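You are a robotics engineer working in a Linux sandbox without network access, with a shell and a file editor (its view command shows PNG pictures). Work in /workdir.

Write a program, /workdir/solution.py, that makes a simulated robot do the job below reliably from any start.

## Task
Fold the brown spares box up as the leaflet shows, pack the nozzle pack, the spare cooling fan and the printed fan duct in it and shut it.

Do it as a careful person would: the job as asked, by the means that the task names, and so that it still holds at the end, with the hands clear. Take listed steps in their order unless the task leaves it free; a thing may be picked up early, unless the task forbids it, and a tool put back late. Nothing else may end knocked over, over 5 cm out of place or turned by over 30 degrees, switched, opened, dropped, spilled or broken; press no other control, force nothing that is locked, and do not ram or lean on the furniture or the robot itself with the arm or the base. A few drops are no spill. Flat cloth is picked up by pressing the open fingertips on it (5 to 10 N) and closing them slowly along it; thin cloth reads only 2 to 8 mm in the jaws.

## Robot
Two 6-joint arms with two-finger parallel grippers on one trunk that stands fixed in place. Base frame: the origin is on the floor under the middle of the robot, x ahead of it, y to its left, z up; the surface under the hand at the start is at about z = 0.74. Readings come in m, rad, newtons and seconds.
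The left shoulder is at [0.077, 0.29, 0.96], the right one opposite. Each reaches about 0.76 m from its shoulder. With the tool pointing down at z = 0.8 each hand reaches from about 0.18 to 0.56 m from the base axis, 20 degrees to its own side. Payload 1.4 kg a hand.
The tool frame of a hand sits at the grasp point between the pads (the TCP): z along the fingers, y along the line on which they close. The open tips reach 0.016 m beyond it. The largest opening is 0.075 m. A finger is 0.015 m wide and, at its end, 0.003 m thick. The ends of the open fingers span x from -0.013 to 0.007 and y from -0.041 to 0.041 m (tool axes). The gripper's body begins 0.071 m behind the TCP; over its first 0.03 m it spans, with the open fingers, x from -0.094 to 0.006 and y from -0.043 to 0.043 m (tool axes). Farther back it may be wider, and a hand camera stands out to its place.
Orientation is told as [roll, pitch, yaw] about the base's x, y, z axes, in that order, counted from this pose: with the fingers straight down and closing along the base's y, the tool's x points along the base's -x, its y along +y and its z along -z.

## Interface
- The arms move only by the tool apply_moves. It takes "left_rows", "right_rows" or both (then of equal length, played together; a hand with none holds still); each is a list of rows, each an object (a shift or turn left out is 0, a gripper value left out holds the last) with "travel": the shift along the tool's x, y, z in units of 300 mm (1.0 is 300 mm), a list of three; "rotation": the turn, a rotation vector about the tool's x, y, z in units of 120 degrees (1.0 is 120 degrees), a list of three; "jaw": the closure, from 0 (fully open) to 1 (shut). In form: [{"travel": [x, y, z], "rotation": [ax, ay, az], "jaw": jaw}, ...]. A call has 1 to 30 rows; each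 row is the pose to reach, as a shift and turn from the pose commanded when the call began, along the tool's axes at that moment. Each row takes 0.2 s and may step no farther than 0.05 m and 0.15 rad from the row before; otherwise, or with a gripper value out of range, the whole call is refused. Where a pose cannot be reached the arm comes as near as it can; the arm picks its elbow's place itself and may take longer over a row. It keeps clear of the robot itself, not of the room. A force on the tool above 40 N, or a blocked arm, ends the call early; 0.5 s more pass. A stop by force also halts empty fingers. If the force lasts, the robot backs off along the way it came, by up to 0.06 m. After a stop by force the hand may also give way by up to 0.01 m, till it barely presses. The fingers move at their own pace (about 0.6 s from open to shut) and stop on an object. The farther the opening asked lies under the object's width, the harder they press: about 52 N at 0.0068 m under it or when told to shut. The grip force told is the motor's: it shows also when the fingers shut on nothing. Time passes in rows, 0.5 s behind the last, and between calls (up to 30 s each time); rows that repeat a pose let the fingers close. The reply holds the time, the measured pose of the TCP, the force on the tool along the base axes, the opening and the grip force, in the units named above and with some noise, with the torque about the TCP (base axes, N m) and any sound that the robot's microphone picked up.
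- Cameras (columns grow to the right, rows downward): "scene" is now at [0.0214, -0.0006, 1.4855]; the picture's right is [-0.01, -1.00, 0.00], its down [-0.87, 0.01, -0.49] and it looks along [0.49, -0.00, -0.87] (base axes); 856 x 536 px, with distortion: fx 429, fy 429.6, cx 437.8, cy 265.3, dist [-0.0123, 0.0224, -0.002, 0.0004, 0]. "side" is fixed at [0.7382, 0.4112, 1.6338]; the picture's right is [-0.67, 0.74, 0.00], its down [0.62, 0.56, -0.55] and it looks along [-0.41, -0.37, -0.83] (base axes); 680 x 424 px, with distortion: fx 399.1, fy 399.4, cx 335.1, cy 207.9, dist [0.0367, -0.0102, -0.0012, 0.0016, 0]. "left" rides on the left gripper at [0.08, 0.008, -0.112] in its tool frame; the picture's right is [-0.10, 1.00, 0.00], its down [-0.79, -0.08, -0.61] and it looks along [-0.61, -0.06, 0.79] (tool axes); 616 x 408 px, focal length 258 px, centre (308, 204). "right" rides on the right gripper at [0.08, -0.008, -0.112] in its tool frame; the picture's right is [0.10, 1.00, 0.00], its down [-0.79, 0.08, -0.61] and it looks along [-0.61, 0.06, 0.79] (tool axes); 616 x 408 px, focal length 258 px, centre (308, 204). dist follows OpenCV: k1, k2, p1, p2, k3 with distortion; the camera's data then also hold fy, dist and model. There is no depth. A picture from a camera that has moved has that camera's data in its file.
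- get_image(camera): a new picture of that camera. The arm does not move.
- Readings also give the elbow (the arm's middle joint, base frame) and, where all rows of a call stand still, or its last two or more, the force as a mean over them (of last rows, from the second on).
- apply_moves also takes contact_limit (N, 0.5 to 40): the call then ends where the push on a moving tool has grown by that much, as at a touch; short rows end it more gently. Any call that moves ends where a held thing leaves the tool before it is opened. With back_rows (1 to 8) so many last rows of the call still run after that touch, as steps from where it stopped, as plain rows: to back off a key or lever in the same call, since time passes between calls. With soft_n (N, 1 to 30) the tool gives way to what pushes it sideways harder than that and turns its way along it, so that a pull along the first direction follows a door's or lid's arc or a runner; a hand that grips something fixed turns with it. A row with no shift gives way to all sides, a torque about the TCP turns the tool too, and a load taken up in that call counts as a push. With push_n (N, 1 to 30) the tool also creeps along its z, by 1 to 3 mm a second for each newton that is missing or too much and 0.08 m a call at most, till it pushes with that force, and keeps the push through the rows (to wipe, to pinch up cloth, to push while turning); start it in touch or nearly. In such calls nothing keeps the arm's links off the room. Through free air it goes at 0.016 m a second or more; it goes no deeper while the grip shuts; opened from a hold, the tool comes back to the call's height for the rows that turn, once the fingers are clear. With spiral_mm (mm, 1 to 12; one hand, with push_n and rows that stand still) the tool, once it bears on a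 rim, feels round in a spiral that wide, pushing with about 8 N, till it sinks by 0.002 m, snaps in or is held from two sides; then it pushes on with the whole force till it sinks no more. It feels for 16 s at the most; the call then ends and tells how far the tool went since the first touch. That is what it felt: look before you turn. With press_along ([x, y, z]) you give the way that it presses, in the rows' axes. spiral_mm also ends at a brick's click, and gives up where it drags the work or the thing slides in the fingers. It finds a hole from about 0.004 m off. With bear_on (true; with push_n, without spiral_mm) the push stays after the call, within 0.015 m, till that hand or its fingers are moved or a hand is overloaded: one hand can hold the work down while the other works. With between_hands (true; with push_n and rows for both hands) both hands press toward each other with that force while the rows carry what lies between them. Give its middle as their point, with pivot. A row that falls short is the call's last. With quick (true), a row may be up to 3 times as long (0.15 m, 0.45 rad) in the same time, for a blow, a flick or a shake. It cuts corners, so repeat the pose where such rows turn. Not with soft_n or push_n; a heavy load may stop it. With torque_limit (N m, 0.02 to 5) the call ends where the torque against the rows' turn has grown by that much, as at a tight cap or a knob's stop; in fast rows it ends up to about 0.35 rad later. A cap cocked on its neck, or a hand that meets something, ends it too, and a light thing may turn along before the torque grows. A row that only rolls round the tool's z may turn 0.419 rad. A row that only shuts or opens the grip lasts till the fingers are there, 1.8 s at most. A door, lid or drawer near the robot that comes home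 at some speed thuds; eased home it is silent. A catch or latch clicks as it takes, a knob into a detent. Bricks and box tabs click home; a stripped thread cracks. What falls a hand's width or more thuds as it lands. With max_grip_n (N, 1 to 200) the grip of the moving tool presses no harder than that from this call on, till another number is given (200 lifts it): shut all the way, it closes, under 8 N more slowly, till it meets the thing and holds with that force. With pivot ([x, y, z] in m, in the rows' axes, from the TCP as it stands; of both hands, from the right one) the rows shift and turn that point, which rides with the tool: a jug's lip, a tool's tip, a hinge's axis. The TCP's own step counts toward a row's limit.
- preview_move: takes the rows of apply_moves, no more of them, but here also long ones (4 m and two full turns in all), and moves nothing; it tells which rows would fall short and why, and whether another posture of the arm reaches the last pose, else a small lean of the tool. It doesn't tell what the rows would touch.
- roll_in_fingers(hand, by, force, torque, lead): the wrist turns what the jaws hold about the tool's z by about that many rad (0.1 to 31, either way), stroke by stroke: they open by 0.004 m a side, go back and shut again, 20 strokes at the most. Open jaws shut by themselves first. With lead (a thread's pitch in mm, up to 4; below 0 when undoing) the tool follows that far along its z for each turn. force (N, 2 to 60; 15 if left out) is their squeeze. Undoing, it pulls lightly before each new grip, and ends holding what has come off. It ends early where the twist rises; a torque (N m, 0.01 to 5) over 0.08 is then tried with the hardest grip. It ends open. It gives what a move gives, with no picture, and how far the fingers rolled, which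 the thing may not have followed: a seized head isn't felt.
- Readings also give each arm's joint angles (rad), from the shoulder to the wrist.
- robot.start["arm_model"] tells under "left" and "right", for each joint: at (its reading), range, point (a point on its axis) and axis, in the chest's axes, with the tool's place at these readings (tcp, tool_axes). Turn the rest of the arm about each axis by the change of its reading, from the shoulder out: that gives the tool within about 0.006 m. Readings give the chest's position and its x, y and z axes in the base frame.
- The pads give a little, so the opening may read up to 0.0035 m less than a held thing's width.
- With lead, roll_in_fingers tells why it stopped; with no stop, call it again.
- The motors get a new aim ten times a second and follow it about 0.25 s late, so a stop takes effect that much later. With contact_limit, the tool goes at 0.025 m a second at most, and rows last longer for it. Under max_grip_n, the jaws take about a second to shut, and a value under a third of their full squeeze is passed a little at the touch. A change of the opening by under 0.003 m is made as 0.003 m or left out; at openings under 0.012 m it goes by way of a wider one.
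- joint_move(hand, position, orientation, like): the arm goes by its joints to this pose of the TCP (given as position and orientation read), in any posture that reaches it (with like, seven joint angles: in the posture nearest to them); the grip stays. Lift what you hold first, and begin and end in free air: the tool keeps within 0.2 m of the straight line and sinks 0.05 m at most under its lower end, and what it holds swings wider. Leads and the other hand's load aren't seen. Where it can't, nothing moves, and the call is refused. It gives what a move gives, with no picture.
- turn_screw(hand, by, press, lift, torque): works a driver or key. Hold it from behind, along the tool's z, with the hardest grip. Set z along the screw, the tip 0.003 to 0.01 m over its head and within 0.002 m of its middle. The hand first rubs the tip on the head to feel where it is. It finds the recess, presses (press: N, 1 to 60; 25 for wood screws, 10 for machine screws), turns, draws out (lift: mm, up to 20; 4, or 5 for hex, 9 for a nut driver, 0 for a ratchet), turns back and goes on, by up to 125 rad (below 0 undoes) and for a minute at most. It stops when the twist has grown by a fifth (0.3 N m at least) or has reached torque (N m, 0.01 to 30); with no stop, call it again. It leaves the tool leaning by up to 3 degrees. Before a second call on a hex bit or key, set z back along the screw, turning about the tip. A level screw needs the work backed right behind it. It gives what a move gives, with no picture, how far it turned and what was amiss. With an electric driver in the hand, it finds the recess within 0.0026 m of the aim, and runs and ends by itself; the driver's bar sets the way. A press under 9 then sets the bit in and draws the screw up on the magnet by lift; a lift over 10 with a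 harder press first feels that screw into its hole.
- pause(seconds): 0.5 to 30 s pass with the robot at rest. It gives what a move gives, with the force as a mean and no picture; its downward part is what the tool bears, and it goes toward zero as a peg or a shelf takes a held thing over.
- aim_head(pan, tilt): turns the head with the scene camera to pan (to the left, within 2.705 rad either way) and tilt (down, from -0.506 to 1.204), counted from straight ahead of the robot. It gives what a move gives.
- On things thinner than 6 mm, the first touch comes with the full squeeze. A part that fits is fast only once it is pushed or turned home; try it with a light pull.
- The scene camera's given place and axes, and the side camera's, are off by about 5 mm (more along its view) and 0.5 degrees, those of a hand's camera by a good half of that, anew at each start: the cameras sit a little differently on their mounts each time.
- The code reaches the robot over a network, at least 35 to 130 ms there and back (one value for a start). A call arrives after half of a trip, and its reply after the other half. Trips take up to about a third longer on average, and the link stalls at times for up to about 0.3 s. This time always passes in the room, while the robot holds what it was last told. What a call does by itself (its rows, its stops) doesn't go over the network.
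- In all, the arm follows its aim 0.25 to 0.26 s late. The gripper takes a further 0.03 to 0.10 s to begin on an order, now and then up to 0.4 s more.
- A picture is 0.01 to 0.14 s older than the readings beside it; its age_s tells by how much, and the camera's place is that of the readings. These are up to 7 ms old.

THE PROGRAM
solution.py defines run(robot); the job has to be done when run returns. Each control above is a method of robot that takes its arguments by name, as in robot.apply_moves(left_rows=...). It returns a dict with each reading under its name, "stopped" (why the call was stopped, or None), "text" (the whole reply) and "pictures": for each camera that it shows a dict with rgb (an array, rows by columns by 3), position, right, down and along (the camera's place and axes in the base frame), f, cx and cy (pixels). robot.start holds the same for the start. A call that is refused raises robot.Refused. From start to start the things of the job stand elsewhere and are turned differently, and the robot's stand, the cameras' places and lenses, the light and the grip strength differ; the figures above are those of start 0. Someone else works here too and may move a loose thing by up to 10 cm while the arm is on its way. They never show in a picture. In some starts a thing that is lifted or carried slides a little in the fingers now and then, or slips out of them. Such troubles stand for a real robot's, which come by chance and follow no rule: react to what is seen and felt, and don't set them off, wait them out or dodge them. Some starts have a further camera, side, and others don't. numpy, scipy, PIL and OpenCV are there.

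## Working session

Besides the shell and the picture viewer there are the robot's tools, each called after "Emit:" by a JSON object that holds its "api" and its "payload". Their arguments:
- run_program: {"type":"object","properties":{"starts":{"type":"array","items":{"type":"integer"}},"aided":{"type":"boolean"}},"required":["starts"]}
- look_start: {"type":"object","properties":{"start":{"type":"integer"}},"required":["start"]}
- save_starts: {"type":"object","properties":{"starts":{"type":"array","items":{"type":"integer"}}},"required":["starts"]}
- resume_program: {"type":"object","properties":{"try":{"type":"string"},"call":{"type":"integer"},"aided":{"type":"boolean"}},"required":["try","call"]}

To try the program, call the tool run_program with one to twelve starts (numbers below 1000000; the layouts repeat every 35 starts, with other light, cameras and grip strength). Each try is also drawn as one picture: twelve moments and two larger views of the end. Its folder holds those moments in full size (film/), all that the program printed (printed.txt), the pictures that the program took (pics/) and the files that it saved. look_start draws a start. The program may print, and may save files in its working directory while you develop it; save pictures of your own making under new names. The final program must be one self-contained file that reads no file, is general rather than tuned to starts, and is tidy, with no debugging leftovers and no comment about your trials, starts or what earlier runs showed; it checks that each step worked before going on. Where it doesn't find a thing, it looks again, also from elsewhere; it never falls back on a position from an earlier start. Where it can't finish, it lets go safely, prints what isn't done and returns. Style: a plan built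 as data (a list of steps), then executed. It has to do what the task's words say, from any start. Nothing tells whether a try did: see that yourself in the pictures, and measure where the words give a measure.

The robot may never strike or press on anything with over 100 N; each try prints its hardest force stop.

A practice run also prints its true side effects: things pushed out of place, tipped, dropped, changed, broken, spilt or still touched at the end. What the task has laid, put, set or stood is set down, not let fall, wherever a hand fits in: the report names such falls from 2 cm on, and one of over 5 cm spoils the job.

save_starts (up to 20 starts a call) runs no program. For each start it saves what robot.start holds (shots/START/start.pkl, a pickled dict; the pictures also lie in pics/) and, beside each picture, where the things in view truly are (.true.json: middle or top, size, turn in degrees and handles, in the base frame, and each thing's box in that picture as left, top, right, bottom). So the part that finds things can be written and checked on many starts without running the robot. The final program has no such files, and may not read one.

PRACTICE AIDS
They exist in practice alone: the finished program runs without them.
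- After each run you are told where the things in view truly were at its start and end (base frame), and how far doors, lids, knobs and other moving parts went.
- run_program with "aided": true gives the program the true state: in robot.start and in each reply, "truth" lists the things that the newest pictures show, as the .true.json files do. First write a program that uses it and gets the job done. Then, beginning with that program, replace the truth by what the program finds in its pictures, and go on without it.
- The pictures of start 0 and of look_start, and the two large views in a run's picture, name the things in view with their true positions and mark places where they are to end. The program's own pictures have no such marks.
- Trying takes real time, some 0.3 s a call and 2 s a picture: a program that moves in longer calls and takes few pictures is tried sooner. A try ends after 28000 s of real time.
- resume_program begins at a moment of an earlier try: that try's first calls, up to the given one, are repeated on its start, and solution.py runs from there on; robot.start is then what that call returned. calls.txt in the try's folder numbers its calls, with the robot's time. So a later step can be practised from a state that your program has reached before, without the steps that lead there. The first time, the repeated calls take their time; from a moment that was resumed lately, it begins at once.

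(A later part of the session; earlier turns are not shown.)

Emit:
{"api": "run_program", "payload": {"starts": [224,225,226,227,228,229,230,231,232,233,234,235]}}

```text
start 224: the program ran to its end; ended at 1598 s after 538 calls; force stops 1, the hardest at 41 N; side effects: none; picture: runs/115_start224/film.png
truly, at the start (base frame, m): brown spares box middle [0.494, 0.179, 0.741], turned -2.0 degrees; nozzle pack middle [0.726, -0.103, 0.758], turned -86.0 degrees; brown spares box inside top [0.494, 0.181, 0.743], turned -2.0 degrees; spare cooling fan middle [0.556, -0.114, 0.759], turned -86.0 degrees; printed fan duct middle [0.641, -0.109, 0.759], turned -86.0 degrees; brown spares box left side middle [0.383, 0.184, 0.741], turned to -0.0 degrees (shut 90.0, open 0.0); brown spares box left front ear middle [0.379, 0.089, 0.741], turned to -0.0 degrees (shut 90.0, open 0.0); brown spares box left back ear middle [0.387, 0.277, 0.741], turned to 0.0 degrees (shut 90.0, open 0.0); brown spares box front wall middle [0.49, 0.086, 0.741], turned to -0.0 degrees (shut 90.0, open 0.0); brown spares box back wall middle [0.498, 0.273, 0.741], turned to -0.0 degrees (shut 90.0, open 0.0); brown spares box wall top middle [0.489, 0.058, 0.741], turned to -0.0 degrees (shut 90.0, open 0.0); brown spares box left lid wing middle [0.401, 0.368, 0.741], turned to 0.0 degrees (shut 90.0, open 0.0); brown spares box inner wall middle [0.488, 0.03, 0.741], turned to 0.0 degrees (shut 90.0, open 0.0); brown spares box lid middle [0.501, 0.361, 0.741], turned to -0.0 degrees (shut 90.0, open 0.0); brown spares box right side middle [0.605, 0.175, 0.741], turned to -0.0 degrees (shut 90.0, open 0.0); brown spares box right front ear middle [0.601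, 0.08, 0.741], turned to -0.0 degrees (shut 90.0, open 0.0)
truly, at the end (base frame, m): brown spares box middle [0.445, 0.138, 0.741], turned 2.0 degrees; nozzle pack middle [0.447, 0.115, 0.752], turned 3.0 degrees; brown spares box inside top [0.445, 0.139, 0.743], turned 2.0 degrees; spare cooling fan middle [0.476, 0.164, 0.753], turned -88.0 degrees; printed fan duct middle [0.416, 0.171, 0.753], turned -1.0 degrees; brown spares box left back ear middle [0.383, 0.201, 0.766], turned to 89.9 degrees (shut 90.0, open 0.0); brown spares box back wall middle [0.442, 0.208, 0.766], turned to 87.7 degrees (shut 90.0, open 0.0); brown spares box right back ear middle [0.501, 0.206, 0.766], turned to 89.9 degrees (shut 90.0, open 0.0); brown spares box left lid wing middle [0.366, 0.139, 0.769], turned to 99.5 degrees (shut 90.0, open 0.0); brown spares box lid middle [0.445, 0.145, 0.787], turned to 95.3 degrees (shut 90.0, open 0.0); brown spares box left side middle [0.359, 0.134, 0.766], turned to 89.8 degrees (shut 90.0, open 0.0)
truly, parts that move: brown spares box left side turns from 90 (shut) to 0 (open) degrees: -0 at the start, -0 to 142.6 on the way, 89.8 at the end; brown spares box left front ear turns from 90 (shut) to 0 (open) degrees: -0 at the start, -17.9 to 154.3 on the way, 89.6 at the end; brown spares box left back ear turns from 90 (shut) to 0 (open) degrees: 0 at the start, -17.8 to 154.3 on the way, 89.9 at the end; brown spares box front wall turns from 90 (shut) to 0 (open) degrees: -0 at the start, -0.9 to 91.8 on the way, 89.4 at the end; brown spares box back wall turns from 90 (shut) to 0 (open) degrees: -0 at the start, -0.7 to 90.6 on the way, 87.7 at the end; brown spares box wall top turns from 90 (shut) to 0 (open) degrees: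 -0 at the start, -1.4 to 90.3 on the way, 88.4 at the end; brown spares box left lid wing turns from 90 (shut) to 0 (open) degrees: 0 at the start, 0 to 167.7 on the way, 99.5 at the end; brown spares box inner wall turns from 90 (shut) to 0 (open) degrees: 0 at the start, 0 to 154.8 on the way, 90.8 at the end
The box is folded, packed and shut.

start 225: the program ran to its end; ended at 784 s after 293 calls; force stops 1, the hardest at 40 N; side effects: spares box on the floor; picture: runs/115_start225/film.png
truly, at the start (base frame, m): brown spares box middle [0.494, 0.175, 0.741], turned -11.0 degrees; nozzle pack middle [0.537, -0.115, 0.758], turned 73.0 degrees; brown spares box inside top [0.494, 0.176, 0.743], turned -11.0 degrees; spare cooling fan middle [0.699, -0.166, 0.759], turned 73.0 degrees; printed fan duct middle [0.618, -0.141, 0.759], turned 73.0 degrees; brown spares box left front ear middle [0.367, 0.102, 0.741], turned to -0.0 degrees (shut 90.0, open 0.0); brown spares box left side middle [0.385, 0.195, 0.741], turned to -0.0 degrees (shut 90.0, open 0.0); brown spares box front wall middle [0.476, 0.082, 0.741], turned to -0.0 degrees (shut 90.0, open 0.0); brown spares box wall top middle [0.471, 0.055, 0.741], turned to -0.0 degrees (shut 90.0, open 0.0); brown spares box inner wall middle [0.466, 0.028, 0.741], turned to 0.0 degrees (shut 90.0, open 0.0); brown spares box left back ear middle [0.402, 0.287, 0.741], turned to 0.0 degrees (shut 90.0, open 0.0); spares order board middle [0.623, -0.142, 0.744], turned 73.0 degrees; brown spares box back wall middle [0.512, 0.267, 0.741], turned to -0.0 degrees (shut 90.0, open 0.0); brown spares box right front ear middle [0.585, 0.061, 0.741], turned to -0.0 degrees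 (shut 90.0, open 0.0); brown spares box left lid wing middle [0.43, 0.375, 0.741], turned to 0.0 degrees (shut 90.0, open 0.0); brown spares box right side middle [0.603, 0.154, 0.741], turned to -0.0 degrees (shut 90.0, open 0.0)
truly, at the end (base frame, m): brown spares box middle [0.396, 0.148, 0.02], turned 79.0 degrees; nozzle pack middle [0.537, -0.115, 0.758], turned 73.0 degrees; brown spares box inside top [0.395, 0.149, 0.022], turned 79.0 degrees; spare cooling fan middle [0.699, -0.166, 0.759], turned 73.0 degrees; printed fan duct middle [0.618, -0.141, 0.759], turned 73.0 degrees
truly, parts that move: brown spares box left front ear turns from 90 (shut) to 0 (open) degrees: -0 at the start, -16.5 to 149.8 on the way, 89.3 at the end; brown spares box left side turns from 90 (shut) to 0 (open) degrees: -0 at the start, -0 to 142.3 on the way, 84.4 at the end; brown spares box front wall turns from 90 (shut) to 0 (open) degrees: -0 at the start, -0.3 to 0.3 on the way, -0 at the end; brown spares box wall top turns from 90 (shut) to 0 (open) degrees: -0 at the start, -0.3 to 9.9 on the way, 0.2 at the end; brown spares box inner wall turns from 90 (shut) to 0 (open) degrees: 0 at the start, 0 to 98.4 on the way, 56.5 at the end; brown spares box left back ear turns from 90 (shut) to 0 (open) degrees: 0 at the start, -16.5 to 0.1 on the way, -3.3 at the end; brown spares box back wall turns from 90 (shut) to 0 (open) degrees: -0 at the start, -0.1 to 0.2 on the way, -0 at the end; brown spares box right front ear turns from 90 (shut) to 0 (open) degrees: -0 at the start, -14.2 to 0.1 on the way, -1.2 at the end
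fold an ear in: the box is not as it was thought to be
fold an ear in: the box is not to be seen
fold an ear in: the box is not to be seen
fold an ear in: the box is not to be seen
fold an ear in: the box is not to be seen
fold an ear in: the box is not to be seen
Not done: fold an ear in; fold an ear in; fold an ear in; curl the inner wall; raise the front wall; lay the box between the arms; roll the front wall over till its tabs click; crease the flap; fold a wing in; fold a wing in; lift the lid; stand the back wall up; clear the way; pack the nozzle pack; pack the cooling fan; pack the fan duct; shut the lid

start 226: the program ran to its end; ended at 1496 s after 511 calls; force stops 0; side effects: none; picture: runs/115_start226/film.png
truly, at the start (base frame, m): brown spares box middle [0.437, 0.344, 0.741], turned 22.0 degrees; nozzle pack middle [0.508, -0.01, 0.758], turned -35.0 degrees; brown spares box inside top [0.436, 0.345, 0.743], turned 22.0 degrees; spare cooling fan middle [0.41, -0.149, 0.759], turned -35.0 degrees; printed fan duct middle [0.459, -0.079, 0.759], turned -35.0 degrees; brown spares box left front ear middle [0.37, 0.214, 0.741], turned to -0.0 degrees (shut 90.0, open 0.0); brown spares box left side middle [0.334, 0.302, 0.741], turned to 0.0 degrees (shut 90.0, open 0.0); brown spares box left back ear middle [0.299, 0.388, 0.741], turned to 0.0 degrees (shut 90.0, open 0.0); brown spares box front wall middle [0.472, 0.257, 0.741], turned to -0.0 degrees (shut 90.0, open 0.0); brown spares box wall top middle [0.483, 0.231, 0.741], turned to -0.0 degrees (shut 90.0, open 0.0); brown spares box inner wall middle [0.493, 0.206, 0.741], turned to -0.0 degrees (shut 90.0, open 0.0); brown spares box back wall middle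 [0.401, 0.43, 0.741], turned to -0.0 degrees (shut 90.0, open 0.0); brown spares box left lid wing middle [0.274, 0.477, 0.741], turned to 0.0 degrees (shut 90.0, open 0.0); brown spares box right front ear middle [0.575, 0.298, 0.741], turned to -0.0 degrees (shut 90.0, open 0.0); brown spares box right side middle [0.54, 0.386, 0.741], turned to -0.0 degrees (shut 90.0, open 0.0); brown spares box lid middle [0.368, 0.512, 0.741], turned to -0.0 degrees (shut 90.0, open 0.0)
truly, at the end (base frame, m): brown spares box middle [0.401, 0.18, 0.741], turned 1.0 degrees; nozzle pack middle [0.401, 0.145, 0.752], turned 2.0 degrees; brown spares box inside top [0.401, 0.181, 0.743], turned 1.0 degrees; spare cooling fan middle [0.436, 0.216, 0.753], turned -1.0 degrees; printed fan duct middle [0.372, 0.214, 0.753], turned 91.0 degrees; brown spares box left back ear middle [0.34, 0.244, 0.766], turned to 89.4 degrees (shut 90.0, open 0.0); brown spares box back wall middle [0.399, 0.25, 0.766], turned to 87.7 degrees (shut 90.0, open 0.0); brown spares box right back ear middle [0.458, 0.247, 0.766], turned to 89.4 degrees (shut 90.0, open 0.0); brown spares box lid middle [0.401, 0.187, 0.787], turned to 95.3 degrees (shut 90.0, open 0.0); brown spares box left lid wing middle [0.322, 0.183, 0.769], turned to 99.1 degrees (shut 90.0, open 0.0); brown spares box left side middle [0.314, 0.178, 0.766], turned to 89.8 degrees (shut 90.0, open 0.0); brown spares box right lid wing middle [0.479, 0.187, 0.769], turned to 100.5 degrees (shut 90.0, open 0.0); brown spares box right side middle [0.487, 0.182, 0.766], turned to 89.8 degrees (shut 90.0, open 0.0); brown spares box wall top middle [0.402, 0.114, 0.791], turned to 84.8 degrees (shut 90.0, open 0.0); brown spares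 box lid flap middle [0.402, 0.122, 0.764], turned to 84.4 degrees (shut 90.0, open 0.0); brown spares box left front ear middle [0.345, 0.112, 0.766], turned to 89.6 degrees (shut 90.0, open 0.0)
truly, parts that move: brown spares box left front ear turns from 90 (shut) to 0 (open) degrees: -0 at the start, -16.1 to 154.1 on the way, 89.6 at the end; brown spares box left side turns from 90 (shut) to 0 (open) degrees: 0 at the start, 0 to 141.8 on the way, 89.8 at the end; brown spares box left back ear turns from 90 (shut) to 0 (open) degrees: 0 at the start, -16 to 153.9 on the way, 89.4 at the end; brown spares box front wall turns from 90 (shut) to 0 (open) degrees: -0 at the start, -0.2 to 90.6 on the way, 89.4 at the end; brown spares box wall top turns from 90 (shut) to 0 (open) degrees: -0 at the start, -0.2 to 86.6 on the way, 84.8 at the end; brown spares box inner wall turns from 90 (shut) to 0 (open) degrees: -0 at the start, -0 to 154.8 on the way, 94.3 at the end; brown spares box back wall turns from 90 (shut) to 0 (open) degrees: -0 at the start, -2.2 to 90.6 on the way, 87.7 at the end; brown spares box left lid wing turns from 90 (shut) to 0 (open) degrees: 0 at the start, 0 to 167.2 on the way, 99.1 at the end
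The box is folded, packed and shut.

start 227: the program ran to its end; ended at 1468 s after 494 calls; force stops 0; side effects: none; picture: runs/115_start227/film.png
truly, at the start (base frame, m): brown spares box middle [0.494, 0.134, 0.741], turned 25.0 degrees; nozzle pack middle [0.429, -0.167, 0.758], turned 25.0 degrees; brown spares box inside top [0.494, 0.136, 0.743], turned 25.0 degrees; spare cooling fan middle [0.5, -0.321, 0.759], turned 25.0 degrees; printed fan duct middle [0.464, -0.244, 0.759], turned 25.0 degrees; brown spares box left side middle [0.394, 0.087, 0.741], turned to -0.0 degrees (shut 90.0, open 0.0); brown spares box left back ear middle [0.354, 0.172, 0.741], turned to 0.0 degrees (shut 90.0, open 0.0); brown spares box left front ear middle [0.434, 0.001, 0.741], turned to -0.0 degrees (shut 90.0, open 0.0); brown spares box left lid wing middle [0.325, 0.26, 0.741], turned to 0.0 degrees (shut 90.0, open 0.0); brown spares box back wall middle [0.455, 0.219, 0.741], turned to -0.0 degrees (shut 90.0, open 0.0); brown spares box front wall middle [0.534, 0.049, 0.741], turned to -0.0 degrees (shut 90.0, open 0.0); brown spares box wall top middle [0.546, 0.024, 0.741], turned to -0.0 degrees (shut 90.0, open 0.0); brown spares box inner wall middle [0.557, -0.001, 0.741], turned to 0.0 degrees (shut 90.0, open 0.0); brown spares box lid middle [0.417, 0.299, 0.741], turned to -0.0 degrees (shut 90.0, open 0.0); spares order board middle [0.466, -0.249, 0.744], turned 25.0 degrees; brown spares box right side middle [0.595, 0.181, 0.741], turned to -0.0 degrees (shut 90.0, open 0.0)
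truly, at the end (base frame, m): brown spares box middle [0.393, 0.147, 0.741], turned 1.0 degrees; nozzle pack middle [0.392, 0.122, 0.752], turned -180.0 degrees; brown spares box inside top [0.393, 0.149, 0.743], turned 1.0 degrees; spare cooling fan middle [0.427, 0.185, 0.753], turned 91.0 degrees; printed fan duct middle [0.362, 0.184, 0.753], turned -178.0 degrees; brown spares box left back ear middle [0.333, 0.212, 0.766], turned to 89.4 degrees (shut 90.0, open 0.0); brown spares box back wall middle [0.392, 0.218, 0.766], turned to 87.6 degrees (shut 90.0, open 0.0); spares order board middle [0.467, -0.249, 0.744], turned 25.0 degrees; brown spares box right back ear middle [0.451, 0.214, 0.766], turned to 89.5 degrees (shut 90.0, open 0.0); brown spares box lid middle [0.393, 0.155, 0.787], turned to 95.3 degrees (shut 90.0, open 0.0); brown spares box left lid wing middle [0.314, 0.151, 0.769], turned to 98.9 degrees (shut 90.0, open 0.0); brown spares box left side middle [0.306, 0.146, 0.766], turned to 89.8 degrees (shut 90.0, open 0.0); brown spares box right lid wing middle [0.471, 0.154, 0.769], turned to 100.2 degrees (shut 90.0, open 0.0); brown spares box right side middle [0.479, 0.149, 0.766], turned to 90.2 degrees (shut 90.0, open 0.0)
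truly, parts that move: brown spares box left side turns from 90 (shut) to 0 (open) degrees: -0 at the start, -0 to 146 on the way, 89.8 at the end; brown spares box left back ear turns from 90 (shut) to 0 (open) degrees: 0 at the start, -22.7 to 154.6 on the way, 89.4 at the end; brown spares box left front ear turns from 90 (shut) to 0 (open) degrees: -0 at the start, -22.4 to 155.2 on the way, 89.6 at the end; brown spares box left lid wing turns from 90 (shut) to 0 (open) degrees: 0 at the start, 0 to 166.4 on the way, 98.9 at the end; brown spares box back wall turns from 90 (shut) to 0 (open) degrees: -0 at the start, -2.5 to 90.6 on the way, 87.6 at the end; brown spares box front wall turns from 90 (shut) to 0 (open) degrees: -0 at the start, -0.1 to 90.7 on the way, 89.4 at the end; brown spares box wall top turns from 90 (shut) to 0 (open) degrees: -0 at the start, -0.4 to 94.1 on the way, 92.2 at the end; brown spares box inner wall turns from 90 (shut) to 0 (open) degrees: 0 at the start, 0 to 154.7 on the way, 87 at the end
pack the fan duct: the fingers have missed the fan duct
The box is folded, packed and shut.

start 228: the program ran to its end; ended at 1523 s after 499 calls; force stops 1, the hardest at 40 N; side effects: none; picture: runs/115_start228/film.png
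truly, at the start (base frame, m): brown spares box middle [0.442, 0.288, 0.741], turned 171.0 degrees; nozzle pack middle [0.515, -0.105, 0.758], turned -94.0 degrees; brown spares box inside top [0.442, 0.287, 0.743], turned 171.0 degrees; spare cooling fan middle [0.346, -0.092, 0.759], turned -94.0 degrees; printed fan duct middle [0.43, -0.099, 0.759], turned -94.0 degrees; brown spares box right back ear middle [0.318, 0.214, 0.741], turned to 0.0 degrees (shut 90.0, open 0.0); brown spares box right lid wing middle [0.314, 0.121, 0.741], turned to 0.0 degrees (shut 90.0, open 0.0); brown spares box right side middle [0.332, 0.306, 0.741], turned to -0.0 degrees (shut 90.0, open 0.0); brown spares box lid middle [0.413, 0.108, 0.741], turned to 0.0 degrees (shut 90.0, open 0.0); brown spares box back wall middle [0.427, 0.196, 0.741], turned to -0.0 degrees (shut 90.0, open 0.0); brown spares box lid flap middle [0.4, 0.025, 0.741], turned to 0.0 degrees (shut 90.0, open 0.0); brown spares box right front ear middle [0.347, 0.399, 0.741], turned to -0.0 degrees (shut 90.0, open 0.0); brown spares box left lid wing middle [0.512, 0.09, 0.741], turned to 0.0 degrees (shut 90.0, open 0.0); brown spares box left back ear middle [0.537, 0.179, 0.741], turned to 0.0 degrees (shut 90.0, open 0.0); brown spares box front wall middle [0.456, 0.381, 0.741], turned to -0.0 degrees (shut 90.0, open 0.0); brown spares box left side middle [0.552, 0.271, 0.741], turned to -0.0 degrees (shut 90.0, open 0.0)
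truly, at the end (base frame, m): brown spares box middle [0.411, 0.141, 0.741], turned -1.0 degrees; nozzle pack middle [0.411, 0.113, 0.752], turned 0.0 degrees; brown spares box inside top [0.411, 0.143, 0.743], turned -1.0 degrees; spare cooling fan middle [0.445, 0.164, 0.753], turned -91.0 degrees; printed fan duct middle [0.38, 0.177, 0.753], turned -90.0 degrees; brown spares box left back ear middle [0.352, 0.207, 0.766], turned to 89.5 degrees (shut 90.0, open 0.0); brown spares box back wall middle [0.411, 0.211, 0.766], turned to 87.6 degrees (shut 90.0, open 0.0); brown spares box right back ear middle [0.47, 0.206, 0.766], turned to 89.5 degrees (shut 90.0, open 0.0); brown spares box lid middle [0.411, 0.148, 0.788], turned to 95.0 degrees (shut 90.0, open 0.0); brown spares box left lid wing middle [0.332, 0.146, 0.769], turned to 99.0 degrees (shut 90.0, open 0.0); brown spares box left side middle [0.324, 0.142, 0.766], turned to 89.7 degrees (shut 90.0, open 0.0); brown spares box right lid wing middle [0.49, 0.145, 0.769], turned to 99.1 degrees (shut 90.0, open 0.0)
truly, parts that move: brown spares box right back ear turns from 90 (shut) to 0 (open) degrees: 0 at the start, -19 to 154.3 on the way, 89.5 at the end; brown spares box right lid wing turns from 90 (shut) to 0 (open) degrees: 0 at the start, 0 to 166.8 on the way, 99.1 at the end; brown spares box right side turns from 90 (shut) to 0 (open) degrees: -0 at the start, -0 to 144.7 on the way, 89.7 at the end; brown spares box lid turns from 90 (shut) to 0 (open) degrees: 0 at the start, 0 to 95 on the way, 95 at the end; brown spares box back wall turns from 90 (shut) to 0 (open) degrees: -0 at the start, -1.2 to 90.6 on the way, 87.6 at the end; brown spares box lid flap turns from 90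 (shut) to 0 (open) degrees: 0 at the start, 0 to 105.9 on the way, 84.7 at the end; brown spares box right front ear turns from 90 (shut) to 0 (open) degrees: -0 at the start, -18.7 to 153.6 on the way, 89.6 at the end; brown spares box left lid wing turns from 90 (shut) to 0 (open) degrees: 0 at the start, 0 to 166.4 on the way, 99 at the end
The box is folded, packed and shut.

start 229: the program ran to its end; ended at 1963 s after 749 calls; force stops 2, the hardest at 40 N; side effects: none; picture: runs/115_start229/film.png
truly, at the start (base frame, m): brown spares box middle [0.53, 0.062, 0.741], turned 38.0 degrees; nozzle pack middle [0.605, -0.226, 0.758], turned -73.0 degrees; brown spares box inside top [0.529, 0.064, 0.743], turned 38.0 degrees; spare cooling fan middle [0.442, -0.275, 0.759], turned -73.0 degrees; printed fan duct middle [0.523, -0.25, 0.759], turned -73.0 degrees; brown spares box left lid wing middle [0.337, 0.146, 0.741], turned to 0.0 degrees (shut 90.0, open 0.0); brown spares box left back ear middle [0.385, 0.067, 0.741], turned to 0.0 degrees (shut 90.0, open 0.0); brown spares box left side middle [0.443, -0.006, 0.741], turned to 0.0 degrees (shut 90.0, open 0.0); brown spares box lid middle [0.417, 0.206, 0.741], turned to -0.0 degrees (shut 90.0, open 0.0); brown spares box back wall middle [0.472, 0.136, 0.741], turned to -0.0 degrees (shut 90.0, open 0.0); brown spares box lid flap middle [0.366, 0.272, 0.741], turned to 0.0 degrees (shut 90.0, open 0.0); brown spares box left front ear middle [0.501, -0.081, 0.741], turned to -0.0 degrees (shut 90.0, open 0.0); brown spares box right lid wing middle [0.495, 0.27, 0.741], turned to 0.0 degrees (shut 90.0, open 0.0); brown spares box right back ear middle [0.56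, 0.204, 0.741], turned to 0.0 degrees (shut 90.0, open 0.0); brown spares box front wall middle [0.588, -0.011, 0.741], turned to -0.0 degrees (shut 90.0, open 0.0); spares order board middle [0.518, -0.252, 0.744], turned -73.0 degrees
truly, at the end (base frame, m): brown spares box middle [0.435, 0.117, 0.741], turned -1.0 degrees; nozzle pack middle [0.433, 0.088, 0.752], turned -2.0 degrees; brown spares box inside top [0.435, 0.119, 0.743], turned -1.0 degrees; spare cooling fan middle [0.466, 0.151, 0.753], turned -2.0 degrees; printed fan duct middle [0.406, 0.158, 0.753], turned 88.0 degrees; spares order board middle [0.518, -0.252, 0.744], turned -73.0 degrees; brown spares box left back ear middle [0.377, 0.184, 0.766], turned to 89.4 degrees (shut 90.0, open 0.0); brown spares box back wall middle [0.436, 0.187, 0.766], turned to 87.6 degrees (shut 90.0, open 0.0); brown spares box right back ear middle [0.495, 0.182, 0.766], turned to 89.4 degrees (shut 90.0, open 0.0); brown spares box left lid wing middle [0.356, 0.123, 0.769], turned to 100.1 degrees (shut 90.0, open 0.0); brown spares box lid middle [0.435, 0.124, 0.787], turned to 95.3 degrees (shut 90.0, open 0.0); brown spares box left side middle [0.348, 0.118, 0.766], turned to 89.8 degrees (shut 90.0, open 0.0)
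truly, parts that move: brown spares box left lid wing turns from 90 (shut) to 0 (open) degrees: 0 at the start, 0 to 168.9 on the way, 100.1 at the end; brown spares box left back ear turns from 90 (shut) to 0 (open) degrees: 0 at the start, -28.9 to 154.4 on the way, 89.4 at the end; brown spares box left side turns from 90 (shut) to 0 (open) degrees: 0 at the start, 0 to 148.5 on the way, 89.8 at the end; brown spares box lid turns from 90 (shut) to 0 (open) degrees: -0 at the start, -0.6 to 95.3 on the way, 95.3 at the end; brown spares box back wall turns from 90 (shut) to 0 (open) degrees: -0 at the start, -2.8 to 90.6 on the way, 87.6 at the end; brown spares box lid flap turns from 90 (shut) to 0 (open) degrees: 0 at the start, 0 to 111.9 on the way, 84.4 at the end; brown spares box left front ear turns from 90 (shut) to 0 (open) degrees: -0 at the start, -28.3 to 154.2 on the way, 89.6 at the end; brown spares box right lid wing turns from 90 (shut) to 0 (open) degrees: 0 at the start, 0 to 165.3 on the way, 98.2 at the end
raise the near side: the box is not as it was thought to be
raise the near side: the box is not as it was thought to be
raise the front wall: stopped in row 3 (left hand): the force on the tool passed its limit at 40 N (the readings are from after the stop); the commanded pose is now the measured one
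roll the front wall over till its tabs click: the tabs are not in their slots
roll the front wall over till its tabs click: stopped in row 13 (right hand): the held thing left the tool; the commanded pose is now the measured one
shut the lid: stopped in row 9 (left hand): the force on the tool passed its limit at 40 N (the readings are from after the stop); the commanded pose is now the measured one
The box is folded, packed and shut.

start 230: the program ran to its end; ended at 1435 s after 492 calls; force stops 0; side effects: none; picture: runs/115_start230/film.png
truly, at the start (base frame, m): brown spares box middle [0.383, 0.153, 0.741], turned 21.0 degrees; nozzle pack middle [0.484, -0.141, 0.758], turned 49.0 degrees; brown spares box inside top [0.382, 0.155, 0.743], turned 21.0 degrees; spare cooling fan middle [0.612, -0.253, 0.759], turned 49.0 degrees; printed fan duct middle [0.548, -0.197, 0.759], turned 49.0 degrees; brown spares box back wall middle [0.35, 0.241, 0.741], turned to -0.0 degrees (shut 90.0, open 0.0); brown spares box left side middle [0.279, 0.114, 0.741], turned to 0.0 degrees (shut 90.0, open 0.0); brown spares box front wall middle [0.416, 0.065, 0.741], turned to -0.0 degrees (shut 90.0, open 0.0); brown spares box left back ear middle [0.246, 0.201, 0.741], turned to 0.0 degrees (shut 90.0, open 0.0); brown spares box right side middle [0.487, 0.192, 0.741], turned to -0.0 degrees (shut 90.0, open 0.0); brown spares box right back ear middle [0.454, 0.279, 0.741], turned to 0.0 degrees (shut 90.0, open 0.0); brown spares box wall top middle [0.426, 0.039, 0.741], turned to -0.0 degrees (shut 90.0, open 0.0); brown spares box left front ear middle [0.312, 0.025, 0.741], turned to -0.0 degrees (shut 90.0, open 0.0); brown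 spares box lid middle [0.319, 0.324, 0.741], turned to -0.0 degrees (shut 90.0, open 0.0); brown spares box right front ear middle [0.52, 0.103, 0.741], turned to -0.0 degrees (shut 90.0, open 0.0); brown spares box inner wall middle [0.435, 0.014, 0.741], turned to -0.0 degrees (shut 90.0, open 0.0)
truly, at the end (base frame, m): brown spares box middle [0.399, 0.136, 0.741], turned 6.0 degrees; nozzle pack middle [0.402, 0.106, 0.752], turned -172.0 degrees; brown spares box inside top [0.398, 0.137, 0.743], turned 6.0 degrees; spare cooling fan middle [0.429, 0.162, 0.753], turned -174.0 degrees; printed fan duct middle [0.366, 0.174, 0.753], turned -176.0 degrees; brown spares box back wall middle [0.392, 0.205, 0.766], turned to 87.6 degrees (shut 90.0, open 0.0); brown spares box left back ear middle [0.333, 0.196, 0.766], turned to 89.4 degrees (shut 90.0, open 0.0); brown spares box right back ear middle [0.451, 0.207, 0.766], turned to 89.4 degrees (shut 90.0, open 0.0); brown spares box lid middle [0.398, 0.143, 0.787], turned to 95.3 degrees (shut 90.0, open 0.0); brown spares box left lid wing middle [0.319, 0.133, 0.769], turned to 97.4 degrees (shut 90.0, open 0.0); brown spares box left side middle [0.312, 0.127, 0.766], turned to 89.8 degrees (shut 90.0, open 0.0); brown spares box right lid wing middle [0.477, 0.148, 0.769], turned to 98.1 degrees (shut 90.0, open 0.0); spares order board middle [0.553, -0.2, 0.744], turned 49.0 degrees; brown spares box right side middle [0.485, 0.144, 0.766], turned to 89.8 degrees (shut 90.0, open 0.0)
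truly, parts that move: brown spares box back wall turns from 90 (shut) to 0 (open) degrees: -0 at the start, -2 to 90.6 on the way, 87.6 at the end; brown spares box left side turns from 90 (shut) to 0 (open) degrees: 0 at the start, 0 to 144.3 on the way, 89.8 at the end; brown spares box front wall turns from 90 (shut) to 0 (open) degrees: -0 at the start, -0.3 to 90.6 on the way, 89.4 at the end; brown spares box left back ear turns from 90 (shut) to 0 (open) degrees: 0 at the start, -18.4 to 154.9 on the way, 89.4 at the end; brown spares box right side turns from 90 (shut) to 0 (open) degrees: -0 at the start, -0 to 149.4 on the way, 89.8 at the end; brown spares box right back ear turns from 90 (shut) to 0 (open) degrees: 0 at the start, -39.4 to 154.1 on the way, 89.4 at the end; brown spares box wall top turns from 90 (shut) to 0 (open) degrees: -0 at the start, -0.4 to 89.1 on the way, 87.6 at the end; brown spares box left front ear turns from 90 (shut) to 0 (open) degrees: -0 at the start, -18.1 to 154.4 on the way, 89.6 at the end
The box is folded, packed and shut.

start 231: the program ran to its end; ended at 1539 s after 535 calls; force stops 0; side effects: none; picture: runs/115_start231/film.png
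truly, at the start (base frame, m): brown spares box middle [0.391, 0.098, 0.741], turned -22.0 degrees; nozzle pack middle [0.469, -0.228, 0.758], turned 69.0 degrees; brown spares box inside top [0.392, 0.099, 0.743], turned -22.0 degrees; spare cooling fan middle [0.628, -0.288, 0.759], turned 69.0 degrees; printed fan duct middle [0.549, -0.258, 0.759], turned 69.0 degrees; brown spares box left side middle [0.288, 0.139, 0.741], turned to -0.0 degrees (shut 90.0, open 0.0); brown spares box left front ear middle [0.253, 0.051, 0.741], turned to -0.0 degrees (shut 90.0, open 0.0); brown spares box front wall middle [0.356, 0.011, 0.741], turned to -0.0 degrees (shut 90.0, open 0.0); brown spares box left back ear middle [0.323, 0.226, 0.741], turned to 0.0 degrees (shut 90.0, open 0.0); brown spares box wall top middle [0.346, -0.015, 0.741], turned to -0.0 degrees (shut 90.0, open 0.0); brown spares box back wall middle [0.426, 0.185, 0.741], turned to -0.0 degrees (shut 90.0, open 0.0); brown spares box inner wall middle [0.336, -0.041, 0.741], turned to 0.0 degrees (shut 90.0, open 0.0); brown spares box right side middle [0.494, 0.056, 0.741], turned to -0.0 degrees (shut 90.0, open 0.0); brown spares box right front ear middle [0.459, -0.032, 0.741], turned to -0.0 degrees (shut 90.0, open 0.0); brown spares box left lid wing middle [0.367, 0.307, 0.741], turned to 0.0 degrees (shut 90.0, open 0.0); brown spares box lid middle [0.459, 0.267, 0.741], turned to -0.0 degrees (shut 90.0, open 0.0)
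truly, at the end (base frame, m): brown spares box middle [0.403, 0.15, 0.741], turned 0.0 degrees; nozzle pack middle [0.403, 0.122, 0.752], turned 180.0 degrees; brown spares box inside top [0.403, 0.151, 0.743], turned 0.0 degrees; spare cooling fan middle [0.436, 0.191, 0.753], turned 179.0 degrees; printed fan duct middle [0.373, 0.192, 0.753], turned -177.0 degrees; brown spares box left back ear middle [0.344, 0.215, 0.766], turned to 89.4 degrees (shut 90.0, open 0.0); brown spares box back wall middle [0.403, 0.22, 0.766], turned to 87.7 degrees (shut 90.0, open 0.0); brown spares box right back ear middle [0.462, 0.216, 0.766], turned to 89.4 degrees (shut 90.0, open 0.0); spares order board middle [0.554, -0.259, 0.744], turned 69.0 degrees; brown spares box lid middle [0.403, 0.157, 0.787], turned to 95.3 degrees (shut 90.0, open 0.0); brown spares box left lid wing middle [0.324, 0.154, 0.769], turned to 99.3 degrees (shut 90.0, open 0.0); brown spares box left side middle [0.316, 0.149, 0.766], turned to 89.8 degrees (shut 90.0, open 0.0); yellow towel middle [0.675, 0.589, 0.765], its own corners [[0.705, 0.689, 0.748], [0.605, 0.608, 0.741], [0.649, 0.468, 0.743], [0.724, 0.636, 0.755]], 20% lying open; brown spares box right lid wing middle [0.482, 0.155, 0.769], turned to 100.5 degrees (shut 90.0, open 0.0)
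truly, parts that move: brown spares box left side turns from 90 (shut) to 0 (open) degrees: -0 at the start, -0 to 143 on the way, 89.8 at the end; brown spares box left front ear turns from 90 (shut) to 0 (open) degrees: -0 at the start, -18.9 to 154.3 on the way, 89.6 at the end; brown spares box front wall turns from 90 (shut) to 0 (open) degrees: -0 at the start, -0.1 to 90.6 on the way, 89.4 at the end; brown spares box left back ear turns from 90 (shut) to 0 (open) degrees: 0 at the start, -18.8 to 154.7 on the way, 89.4 at the end; brown spares box wall top turns from 90 (shut) to 0 (open) degrees: -0 at the start, -0 to 90.3 on the way, 88.4 at the end; brown spares box back wall turns from 90 (shut) to 0 (open) degrees: -0 at the start, -0.7 to 90.6 on the way, 87.7 at the end; brown spares box inner wall turns from 90 (shut) to 0 (open) degrees: 0 at the start, 0 to 154.9 on the way, 90.8 at the end; brown spares box right side turns from 90 (shut) to 0 (open) degrees: -0 at the start, -0 to 143 on the way, 89.8 at the end
roll the front wall over till its tabs click: stopped in row 8 (right hand): the held thing left the tool; the commanded pose is now the measured one
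The box is folded, packed and shut.

start 232: the program ran to its end; ended at 1367 s after 487 calls; force stops 1, the hardest at 45 N; side effects: none; picture: runs/115_start232/film.png
truly, at the start (base frame, m): brown spares box middle [0.457, 0.184, 0.741], turned 11.0 degrees; nozzle pack middle [0.7, -0.148, 0.758], turned -119.0 degrees; brown spares box inside top [0.457, 0.186, 0.743], turned 11.0 degrees; spare cooling fan middle [0.551, -0.067, 0.759], turned -119.0 degrees; printed fan duct middle [0.625, -0.108, 0.759], turned -119.0 degrees; brown spares box left back ear middle [0.331, 0.256, 0.741], turned to 0.0 degrees (shut 90.0, open 0.0); brown spares box left side middle [0.348, 0.164, 0.741], turned to -0.0 degrees (shut 90.0, open 0.0); brown spares box back wall middle [0.44, 0.277, 0.741], turned to -0.0 degrees (shut 90.0, open 0.0); brown spares box left lid wing middle [0.325, 0.348, 0.741], turned to 0.0 degrees (shut 90.0, open 0.0); brown spares box left front ear middle [0.365, 0.071, 0.741], turned to -0.0 degrees (shut 90.0, open 0.0); brown spares box lid middle [0.424, 0.364, 0.741], turned to -0.0 degrees (shut 90.0, open 0.0); brown spares box front wall middle [0.474, 0.092, 0.741], turned to -0.0 degrees (shut 90.0, open 0.0); brown spares box wall top middle [0.479, 0.065, 0.741], turned to -0.0 degrees (shut 90.0, open 0.0); brown spares box right back ear middle [0.549, 0.296, 0.741], turned to 0.0 degrees (shut 90.0, open 0.0); brown spares box inner wall middle [0.485, 0.038, 0.741], turned to 0.0 degrees (shut 90.0, open 0.0); brown spares box right side middle [0.566, 0.205, 0.741], turned to -0.0 degrees (shut 90.0, open 0.0)
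truly, at the end (base frame, m): brown spares box middle [0.399, 0.148, 0.741], turned 2.0 degrees; nozzle pack middle [0.403, 0.135, 0.752], turned 1.0 degrees; brown spares box inside top [0.399, 0.15, 0.743], turned 2.0 degrees; spare cooling fan middle [0.431, 0.176, 0.753], turned -89.0 degrees; printed fan duct middle [0.368, 0.189, 0.753], turned -88.0 degrees; brown spares box left back ear middle [0.338, 0.212, 0.766], turned to 90.0 degrees (shut 90.0, open 0.0); brown spares box back wall middle [0.397, 0.218, 0.766], turned to 87.7 degrees (shut 90.0, open 0.0); brown spares box right back ear middle [0.456, 0.216, 0.766], turned to 90.0 degrees (shut 90.0, open 0.0); brown spares box lid middle [0.399, 0.155, 0.788], turned to 94.5 degrees (shut 90.0, open 0.0); brown spares box left lid wing middle [0.321, 0.15, 0.77], turned to 99.9 degrees (shut 90.0, open 0.0); brown spares box left side middle [0.313, 0.145, 0.766], turned to 89.7 degrees (shut 90.0, open 0.0); brown spares box right lid wing middle [0.478, 0.155, 0.77], turned to 98.7 degrees (shut 90.0, open 0.0); brown spares box right side middle [0.486, 0.151, 0.766], turned to 89.7 degrees (shut 90.0, open 0.0)
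truly, parts that move: brown spares box left back ear turns from 90 (shut) to 0 (open) degrees: 0 at the start, -13.2 to 154.2 on the way, 90 at the end; brown spares box left side turns from 90 (shut) to 0 (open) degrees: -0 at the start, -0 to 140.6 on the way, 89.7 at the end; brown spares box back wall turns from 90 (shut) to 0 (open) degrees: -0 at the start, -1.3 to 90.6 on the way, 87.7 at the end; brown spares box left lid wing turns from 90 (shut) to 0 (open) degrees: 0 at the start, 0 to 168.3 on the way, 99.9 at the end; brown spares box left front ear turns from 90 (shut) to 0 (open) degrees: -0 at the start, -13.2 to 154.3 on the way, 89.6 at the end; brown spares box lid turns from 90 (shut) to 0 (open) degrees: -0 at the start, -0.1 to 94.5 on the way, 94.5 at the end; brown spares box front wall turns from 90 (shut) to 0 (open) degrees: -0 at the start, -0.2 to 90.7 on the way, 89.4 at the end; brown spares box wall top turns from 90 (shut) to 0 (open) degrees: -0 at the start, -0.2 to 90.2 on the way, 88.3 at the end
The box is folded, packed and shut.

start 233: the program ran to its end; ended at 1571 s after 522 calls; force stops 1, the hardest at 40 N; side effects: none; picture: runs/115_start233/film.png
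truly, at the start (base frame, m): brown spares box middle [0.432, 0.263, 0.741], turned -28.0 degrees; nozzle pack middle [0.557, -0.033, 0.758], turned -45.0 degrees; brown spares box inside top [0.433, 0.264, 0.743], turned -28.0 degrees; spare cooling fan middle [0.437, -0.153, 0.759], turned -45.0 degrees; printed fan duct middle [0.497, -0.093, 0.759], turned -45.0 degrees; spares order board middle [0.493, -0.097, 0.744], turned -45.0 degrees; brown spares box inner wall middle [0.363, 0.131, 0.741], turned to 0.0 degrees (shut 90.0, open 0.0); brown spares box wall top middle [0.376, 0.155, 0.741], turned to -0.0 degrees (shut 90.0, open 0.0); brown spares box left front ear middle [0.29, 0.23, 0.741], turned to -0.0 degrees (shut 90.0, open 0.0); brown spares box front wall middle [0.389, 0.18, 0.741], turned to -0.0 degrees (shut 90.0, open 0.0); brown spares box left side middle [0.334, 0.314, 0.741], turned to -0.0 degrees (shut 90.0, open 0.0); brown spares box right front ear middle [0.486, 0.127, 0.741], turned to -0.0 degrees (shut 90.0, open 0.0); brown spares box right side middle [0.531, 0.211, 0.741], turned to -0.0 degrees (shut 90.0, open 0.0); brown spares box left back ear middle [0.377, 0.397, 0.741], turned to 0.0 degrees (shut 90.0, open 0.0); brown spares box back wall middle [0.476, 0.346, 0.741], turned to -0.0 degrees (shut 90.0, open 0.0); brown spares box right back ear middle [0.574, 0.294, 0.741], turned to 0.0 degrees (shut 90.0, open 0.0)
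truly, at the end (base frame, m): brown spares box middle [0.403, 0.152, 0.741], turned 3.0 degrees; nozzle pack middle [0.405, 0.12, 0.752], turned 2.0 degrees; brown spares box inside top [0.403, 0.153, 0.743], turned 3.0 degrees; spare cooling fan middle [0.433, 0.19, 0.753], turned 1.0 degrees; printed fan duct middle [0.374, 0.189, 0.753], turned 91.0 degrees; brown spares box left back ear middle [0.341, 0.215, 0.766], turned to 89.4 degrees (shut 90.0, open 0.0); brown spares box back wall middle [0.4, 0.222, 0.766], turned to 87.6 degrees (shut 90.0, open 0.0); brown spares box right back ear middle [0.459, 0.22, 0.766], turned to 89.4 degrees (shut 90.0, open 0.0); brown spares box lid middle [0.403, 0.159, 0.787], turned to 95.1 degrees (shut 90.0, open 0.0); brown spares box left lid wing middle [0.324, 0.153, 0.769], turned to 99.0 degrees (shut 90.0, open 0.0); brown spares box left side middle [0.316, 0.148, 0.766], turned to 89.8 degrees (shut 90.0, open 0.0); brown spares box right lid wing middle [0.481, 0.16, 0.769], turned to 100.1 degrees (shut 90.0, open 0.0); brown spares box right side middle [0.489, 0.156, 0.766], turned to 89.8 degrees (shut 90.0, open 0.0)
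truly, parts that move: brown spares box inner wall turns from 90 (shut) to 0 (open) degrees: 0 at the start, 0 to 154.9 on the way, 90.9 at the end; brown spares box wall top turns from 90 (shut) to 0 (open) degrees: -0 at the start, -0.2 to 90.3 on the way, 88.3 at the end; brown spares box left front ear turns from 90 (shut) to 0 (open) degrees: -0 at the start, -15.4 to 155 on the way, 89.6 at the end; brown spares box front wall turns from 90 (shut) to 0 (open) degrees: -0 at the start, -0.2 to 91.1 on the way, 89.4 at the end; brown spares box left side turns from 90 (shut) to 0 (open) degrees: -0 at the start, -0 to 141.4 on the way, 89.8 at the end; brown spares box right front ear turns from 90 (shut) to 0 (open) degrees: -0 at the start, -18.1 to 154.1 on the way, 89.6 at the end; brown spares box right side turns from 90 (shut) to 0 (open) degrees: -0 at the start, -0 to 142.5 on the way, 89.8 at the end; brown spares box left back ear turns from 90 (shut) to 0 (open) degrees: 0 at the start, -15.4 to 154.2 on the way, 89.4 at the end
The box is folded, packed and shut.

start 234: the program ran to its end; ended at 1745 s after 585 calls; force stops 2, the hardest at 40 N; side effects: none; picture: runs/115_start234/film.png
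truly, at the start (base frame, m): brown spares box middle [0.508, 0.24, 0.741], turned -16.0 degrees; nozzle pack middle [0.499, -0.07, 0.758], turned 14.0 degrees; brown spares box inside top [0.508, 0.242, 0.743], turned -16.0 degrees; spare cooling fan middle [0.541, -0.235, 0.759], turned 14.0 degrees; printed fan duct middle [0.52, -0.152, 0.759], turned 14.0 degrees; brown spares box left front ear middle [0.375, 0.179, 0.741], turned to -0.0 degrees (shut 90.0, open 0.0); brown spares box inner wall middle [0.467, 0.097, 0.741], turned to 0.0 degrees (shut 90.0, open 0.0); brown spares box left side middle [0.401, 0.27, 0.741], turned to -0.0 degrees (shut 90.0, open 0.0); brown spares box wall top middle [0.475, 0.123, 0.741], turned to -0.0 degrees (shut 90.0, open 0.0); brown spares box front wall middle [0.482, 0.15, 0.741], turned to -0.0 degrees (shut 90.0, open 0.0); brown spares box left back ear middle [0.426, 0.36, 0.741], turned to 0.0 degrees (shut 90.0, open 0.0); brown spares box right front ear middle [0.589, 0.119, 0.741], turned to -0.0 degrees (shut 90.0, open 0.0); brown spares box back wall middle [0.533, 0.331, 0.741], turned to -0.0 degrees (shut 90.0, open 0.0); brown spares box right side middle [0.615, 0.21, 0.741], turned to -0.0 degrees (shut 90.0, open 0.0); spares order board middle [0.521, -0.157, 0.744], turned 14.0 degrees; brown spares box left lid wing middle [0.461, 0.446, 0.741], turned to 0.0 degrees (shut 90.0, open 0.0)
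truly, at the end (base frame, m): brown spares box middle [0.442, 0.139, 0.741], turned 1.0 degrees; nozzle pack middle [0.445, 0.113, 0.752], turned 0.0 degrees; brown spares box inside top [0.442, 0.141, 0.743], turned 1.0 degrees; spare cooling fan middle [0.472, 0.171, 0.753], turned 91.0 degrees; printed fan duct middle [0.412, 0.174, 0.753], turned 91.0 degrees; brown spares box left back ear middle [0.382, 0.204, 0.766], turned to 89.5 degrees (shut 90.0, open 0.0); brown spares box back wall middle [0.441, 0.209, 0.766], turned to 87.7 degrees (shut 90.0, open 0.0); brown spares box right back ear middle [0.5, 0.206, 0.766], turned to 89.5 degrees (shut 90.0, open 0.0); brown spares box left lid wing middle [0.362, 0.142, 0.769], turned to 97.5 degrees (shut 90.0, open 0.0); brown spares box lid middle [0.442, 0.146, 0.787], turned to 95.3 degrees (shut 90.0, open 0.0); brown spares box left side middle [0.356, 0.137, 0.766], turned to 89.7 degrees (shut 90.0, open 0.0)
truly, parts that move: brown spares box left front ear turns from 90 (shut) to 0 (open) degrees: -0 at the start, -16.2 to 151.9 on the way, 89.6 at the end; brown spares box inner wall turns from 90 (shut) to 0 (open) degrees: 0 at the start, 0 to 154.8 on the way, 91.3 at the end; brown spares box left side turns from 90 (shut) to 0 (open) degrees: -0 at the start, -0 to 141.8 on the way, 89.7 at the end; brown spares box wall top turns from 90 (shut) to 0 (open) degrees: -0 at the start, -1.2 to 89.6 on the way, 87.9 at the end; brown spares box front wall turns from 90 (shut) to 0 (open) degrees: -0 at the start, -0.8 to 92 on the way, 89.4 at the end; brown spares box left back ear turns from 90 (shut) to 0 (open) degrees: 0 at the start, -16.2 to 154.6 on the way, 89.5 at the end; brown spares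 box right front ear turns from 90 (shut) to 0 (open) degrees: -0 at the start, -17.9 to 153.5 on the way, 89.6 at the end; brown spares box back wall turns from 90 (shut) to 0 (open) degrees: -0 at the start, -0.9 to 90.6 on the way, 87.7 at the end
raise the far side: stopped in row 15 (left hand): the force on the tool passed its limit at 40 N (the readings are from after the stop); the commanded pose is now the measured one
The box is folded, packed and shut.

start 235: the program ran to its end; ended at 1531 s after 528 calls; force stops 0; side effects: none; picture: runs/115_start235/film.png
truly, at the start (base frame, m): brown spares box middle [0.459, 0.149, 0.741], turned 28.0 degrees; nozzle pack middle [0.705, -0.222, 0.758], turned -93.0 degrees; brown spares box inside top [0.459, 0.15, 0.743], turned 28.0 degrees; spare cooling fan middle [0.535, -0.211, 0.759], turned -93.0 degrees; printed fan duct middle [0.62, -0.217, 0.759], turned -93.0 degrees; brown spares box left side middle [0.361, 0.097, 0.741], turned to 0.0 degrees (shut 90.0, open 0.0); brown spares box left back ear middle [0.318, 0.18, 0.741], turned to 0.0 degrees (shut 90.0, open 0.0); brown spares box left front ear middle [0.405, 0.013, 0.741], turned to -0.0 degrees (shut 90.0, open 0.0); brown spares box front wall middle [0.503, 0.065, 0.741], turned to -0.0 degrees (shut 90.0, open 0.0); brown spares box back wall middle [0.416, 0.232, 0.741], turned to -0.0 degrees (shut 90.0, open 0.0); brown spares box left lid wing middle [0.285, 0.266, 0.741], turned to 0.0 degrees (shut 90.0, open 0.0); brown spares box wall top middle [0.516, 0.041, 0.741], turned to -0.0 degrees (shut 90.0, open 0.0); brown spares box inner wall middle [0.528, 0.016, 0.741], turned to -0.0 degrees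 (shut 90.0, open 0.0); brown spares box lid middle [0.375, 0.31, 0.741], turned to -0.0 degrees (shut 90.0, open 0.0); spares order board middle [0.615, -0.216, 0.744], turned -93.0 degrees; brown spares box right side middle [0.558, 0.2, 0.741], turned to -0.0 degrees (shut 90.0, open 0.0)
truly, at the end (base frame, m): brown spares box middle [0.415, 0.132, 0.741], turned -1.0 degrees; nozzle pack middle [0.415, 0.102, 0.752], turned -2.0 degrees; brown spares box inside top [0.415, 0.133, 0.743], turned -1.0 degrees; spare cooling fan middle [0.449, 0.162, 0.753], turned -2.0 degrees; printed fan duct middle [0.387, 0.168, 0.753], turned -3.0 degrees; brown spares box left back ear middle [0.357, 0.199, 0.766], turned to 89.4 degrees (shut 90.0, open 0.0); brown spares box back wall middle [0.416, 0.202, 0.766], turned to 87.7 degrees (shut 90.0, open 0.0); brown spares box right back ear middle [0.475, 0.197, 0.766], turned to 89.5 degrees (shut 90.0, open 0.0); brown spares box lid middle [0.415, 0.139, 0.787], turned to 95.3 degrees (shut 90.0, open 0.0); brown spares box left lid wing middle [0.336, 0.138, 0.769], turned to 100.6 degrees (shut 90.0, open 0.0); brown spares box left side middle [0.328, 0.133, 0.766], turned to 90.0 degrees (shut 90.0, open 0.0)
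truly, parts that move: brown spares box left side turns from 90 (shut) to 0 (open) degrees: 0 at the start, 0 to 152.4 on the way, 90 at the end; brown spares box left back ear turns from 90 (shut) to 0 (open) degrees: 0 at the start, -43.5 to 154.7 on the way, 89.4 at the end; brown spares box left front ear turns from 90 (shut) to 0 (open) degrees: -0 at the start, -43.1 to 153 on the way, 89.6 at the end; brown spares box front wall turns from 90 (shut) to 0 (open) degrees: -0 at the start, -0.2 to 90.6 on the way, 89.4 at the end; brown spares box back wall turns from 90 (shut) to 0 (open) degrees: -0 at the start, -1.2 to 90.6 on the way, 87.7 at the end; brown spares box left lid wing turns from 90 (shut) to 0 (open) degrees: 0 at the start, 0 to 169.5 on the way, 100.6 at the end; brown spares box wall top turns from 90 (shut) to 0 (open) degrees: -0 at the start, -0.1 to 94.8 on the way, 92.8 at the end; brown spares box inner wall turns from 90 (shut) to 0 (open) degrees: -0 at the start, -0 to 154.7 on the way, 86.3 at the end
roll the front wall over till its tabs click: stopped in row 8 (right hand): the held thing left the tool; the commanded pose is now the measured one
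The box is folded, packed and shut.
```

```bash
cd /workdir; cp solution.py final_ctx17b.py; rm -rf src_ctx17b; cp -r src src_ctx17b; awk '$1>135 && $1<215{printf "%s:%s:%s ", $1,$2,substr($4,1,1)}' runs/115_start225/calls.txt; echo; ls runs/115_start225/pics | grep png | grep -v scene | tr '\n' ' ' | sed 's/.png//g' | cut -c300-900
```

```text
136:427.1:a 137:427.1:g 138:430.9:a 139:432.5:a 140:436.5:a 141:447.1:p 142:452.2:a 143:452.3:g 144:456.8:a 145:456.9:g 146:461.3:a 147:462.9:a 148:467.6:a 149:478.2:p 150:483.1:a 151:483.2:g 152:490.9:a 153:491.0:g 154:496.4:a 155:497.7:a 156:501.1:a 157:511.6:p 158:516.2:a 159:516.2:g 160:523.1:a 161:523.1:g 162:526.4:a 163:528.1:a 164:531.6:a 165:542.1:p 166:546.1:a 167:546.1:g 168:549.3:a 169:549.4:g 170:553.2:a 171:554.7:a 172:558.4:a 173:568.9:p 174:573.1:a 175:573.1:g 176:576.3:a 177:576.4:g 178:580.8:a 179:582.3:a 180:585.3:a 181:595.8:p 182:599.6:a 183:599.7:g 184:604.8:a 185:604.8:g 186:607.2:a 187:609.3:a 188:610.6:a 189:613.2:a 190:613.2:g 191:620.1:a 192:620.1:g 193:627.1:a 194:627.9:j 195:628.0:g 196:629.0:a 197:629.0:g 198:632.3:a 199:632.3:g 200:634.4:a 201:636.5:a 202:643.1:a 203:645.9:a 204:656.4:p 205:659.2:a 206:661.5:a 207:665.7:a 208:671.5:a 209:671.6:g 210:685.2:a 211:686.2:a 212:686.2:g 213:694.0:a 214:695.3:a 
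eft 147_left 150_left 156_left 160_left 168_left 170_left 177_left 179_left 186_left 188_left 195_left 197_left 204_left 206_left 213_left 215_left 221_left 224_left 229_left 231_left 234_right 236_right 238_left 249_left 253_left 256_right 258_right 262_right 
```

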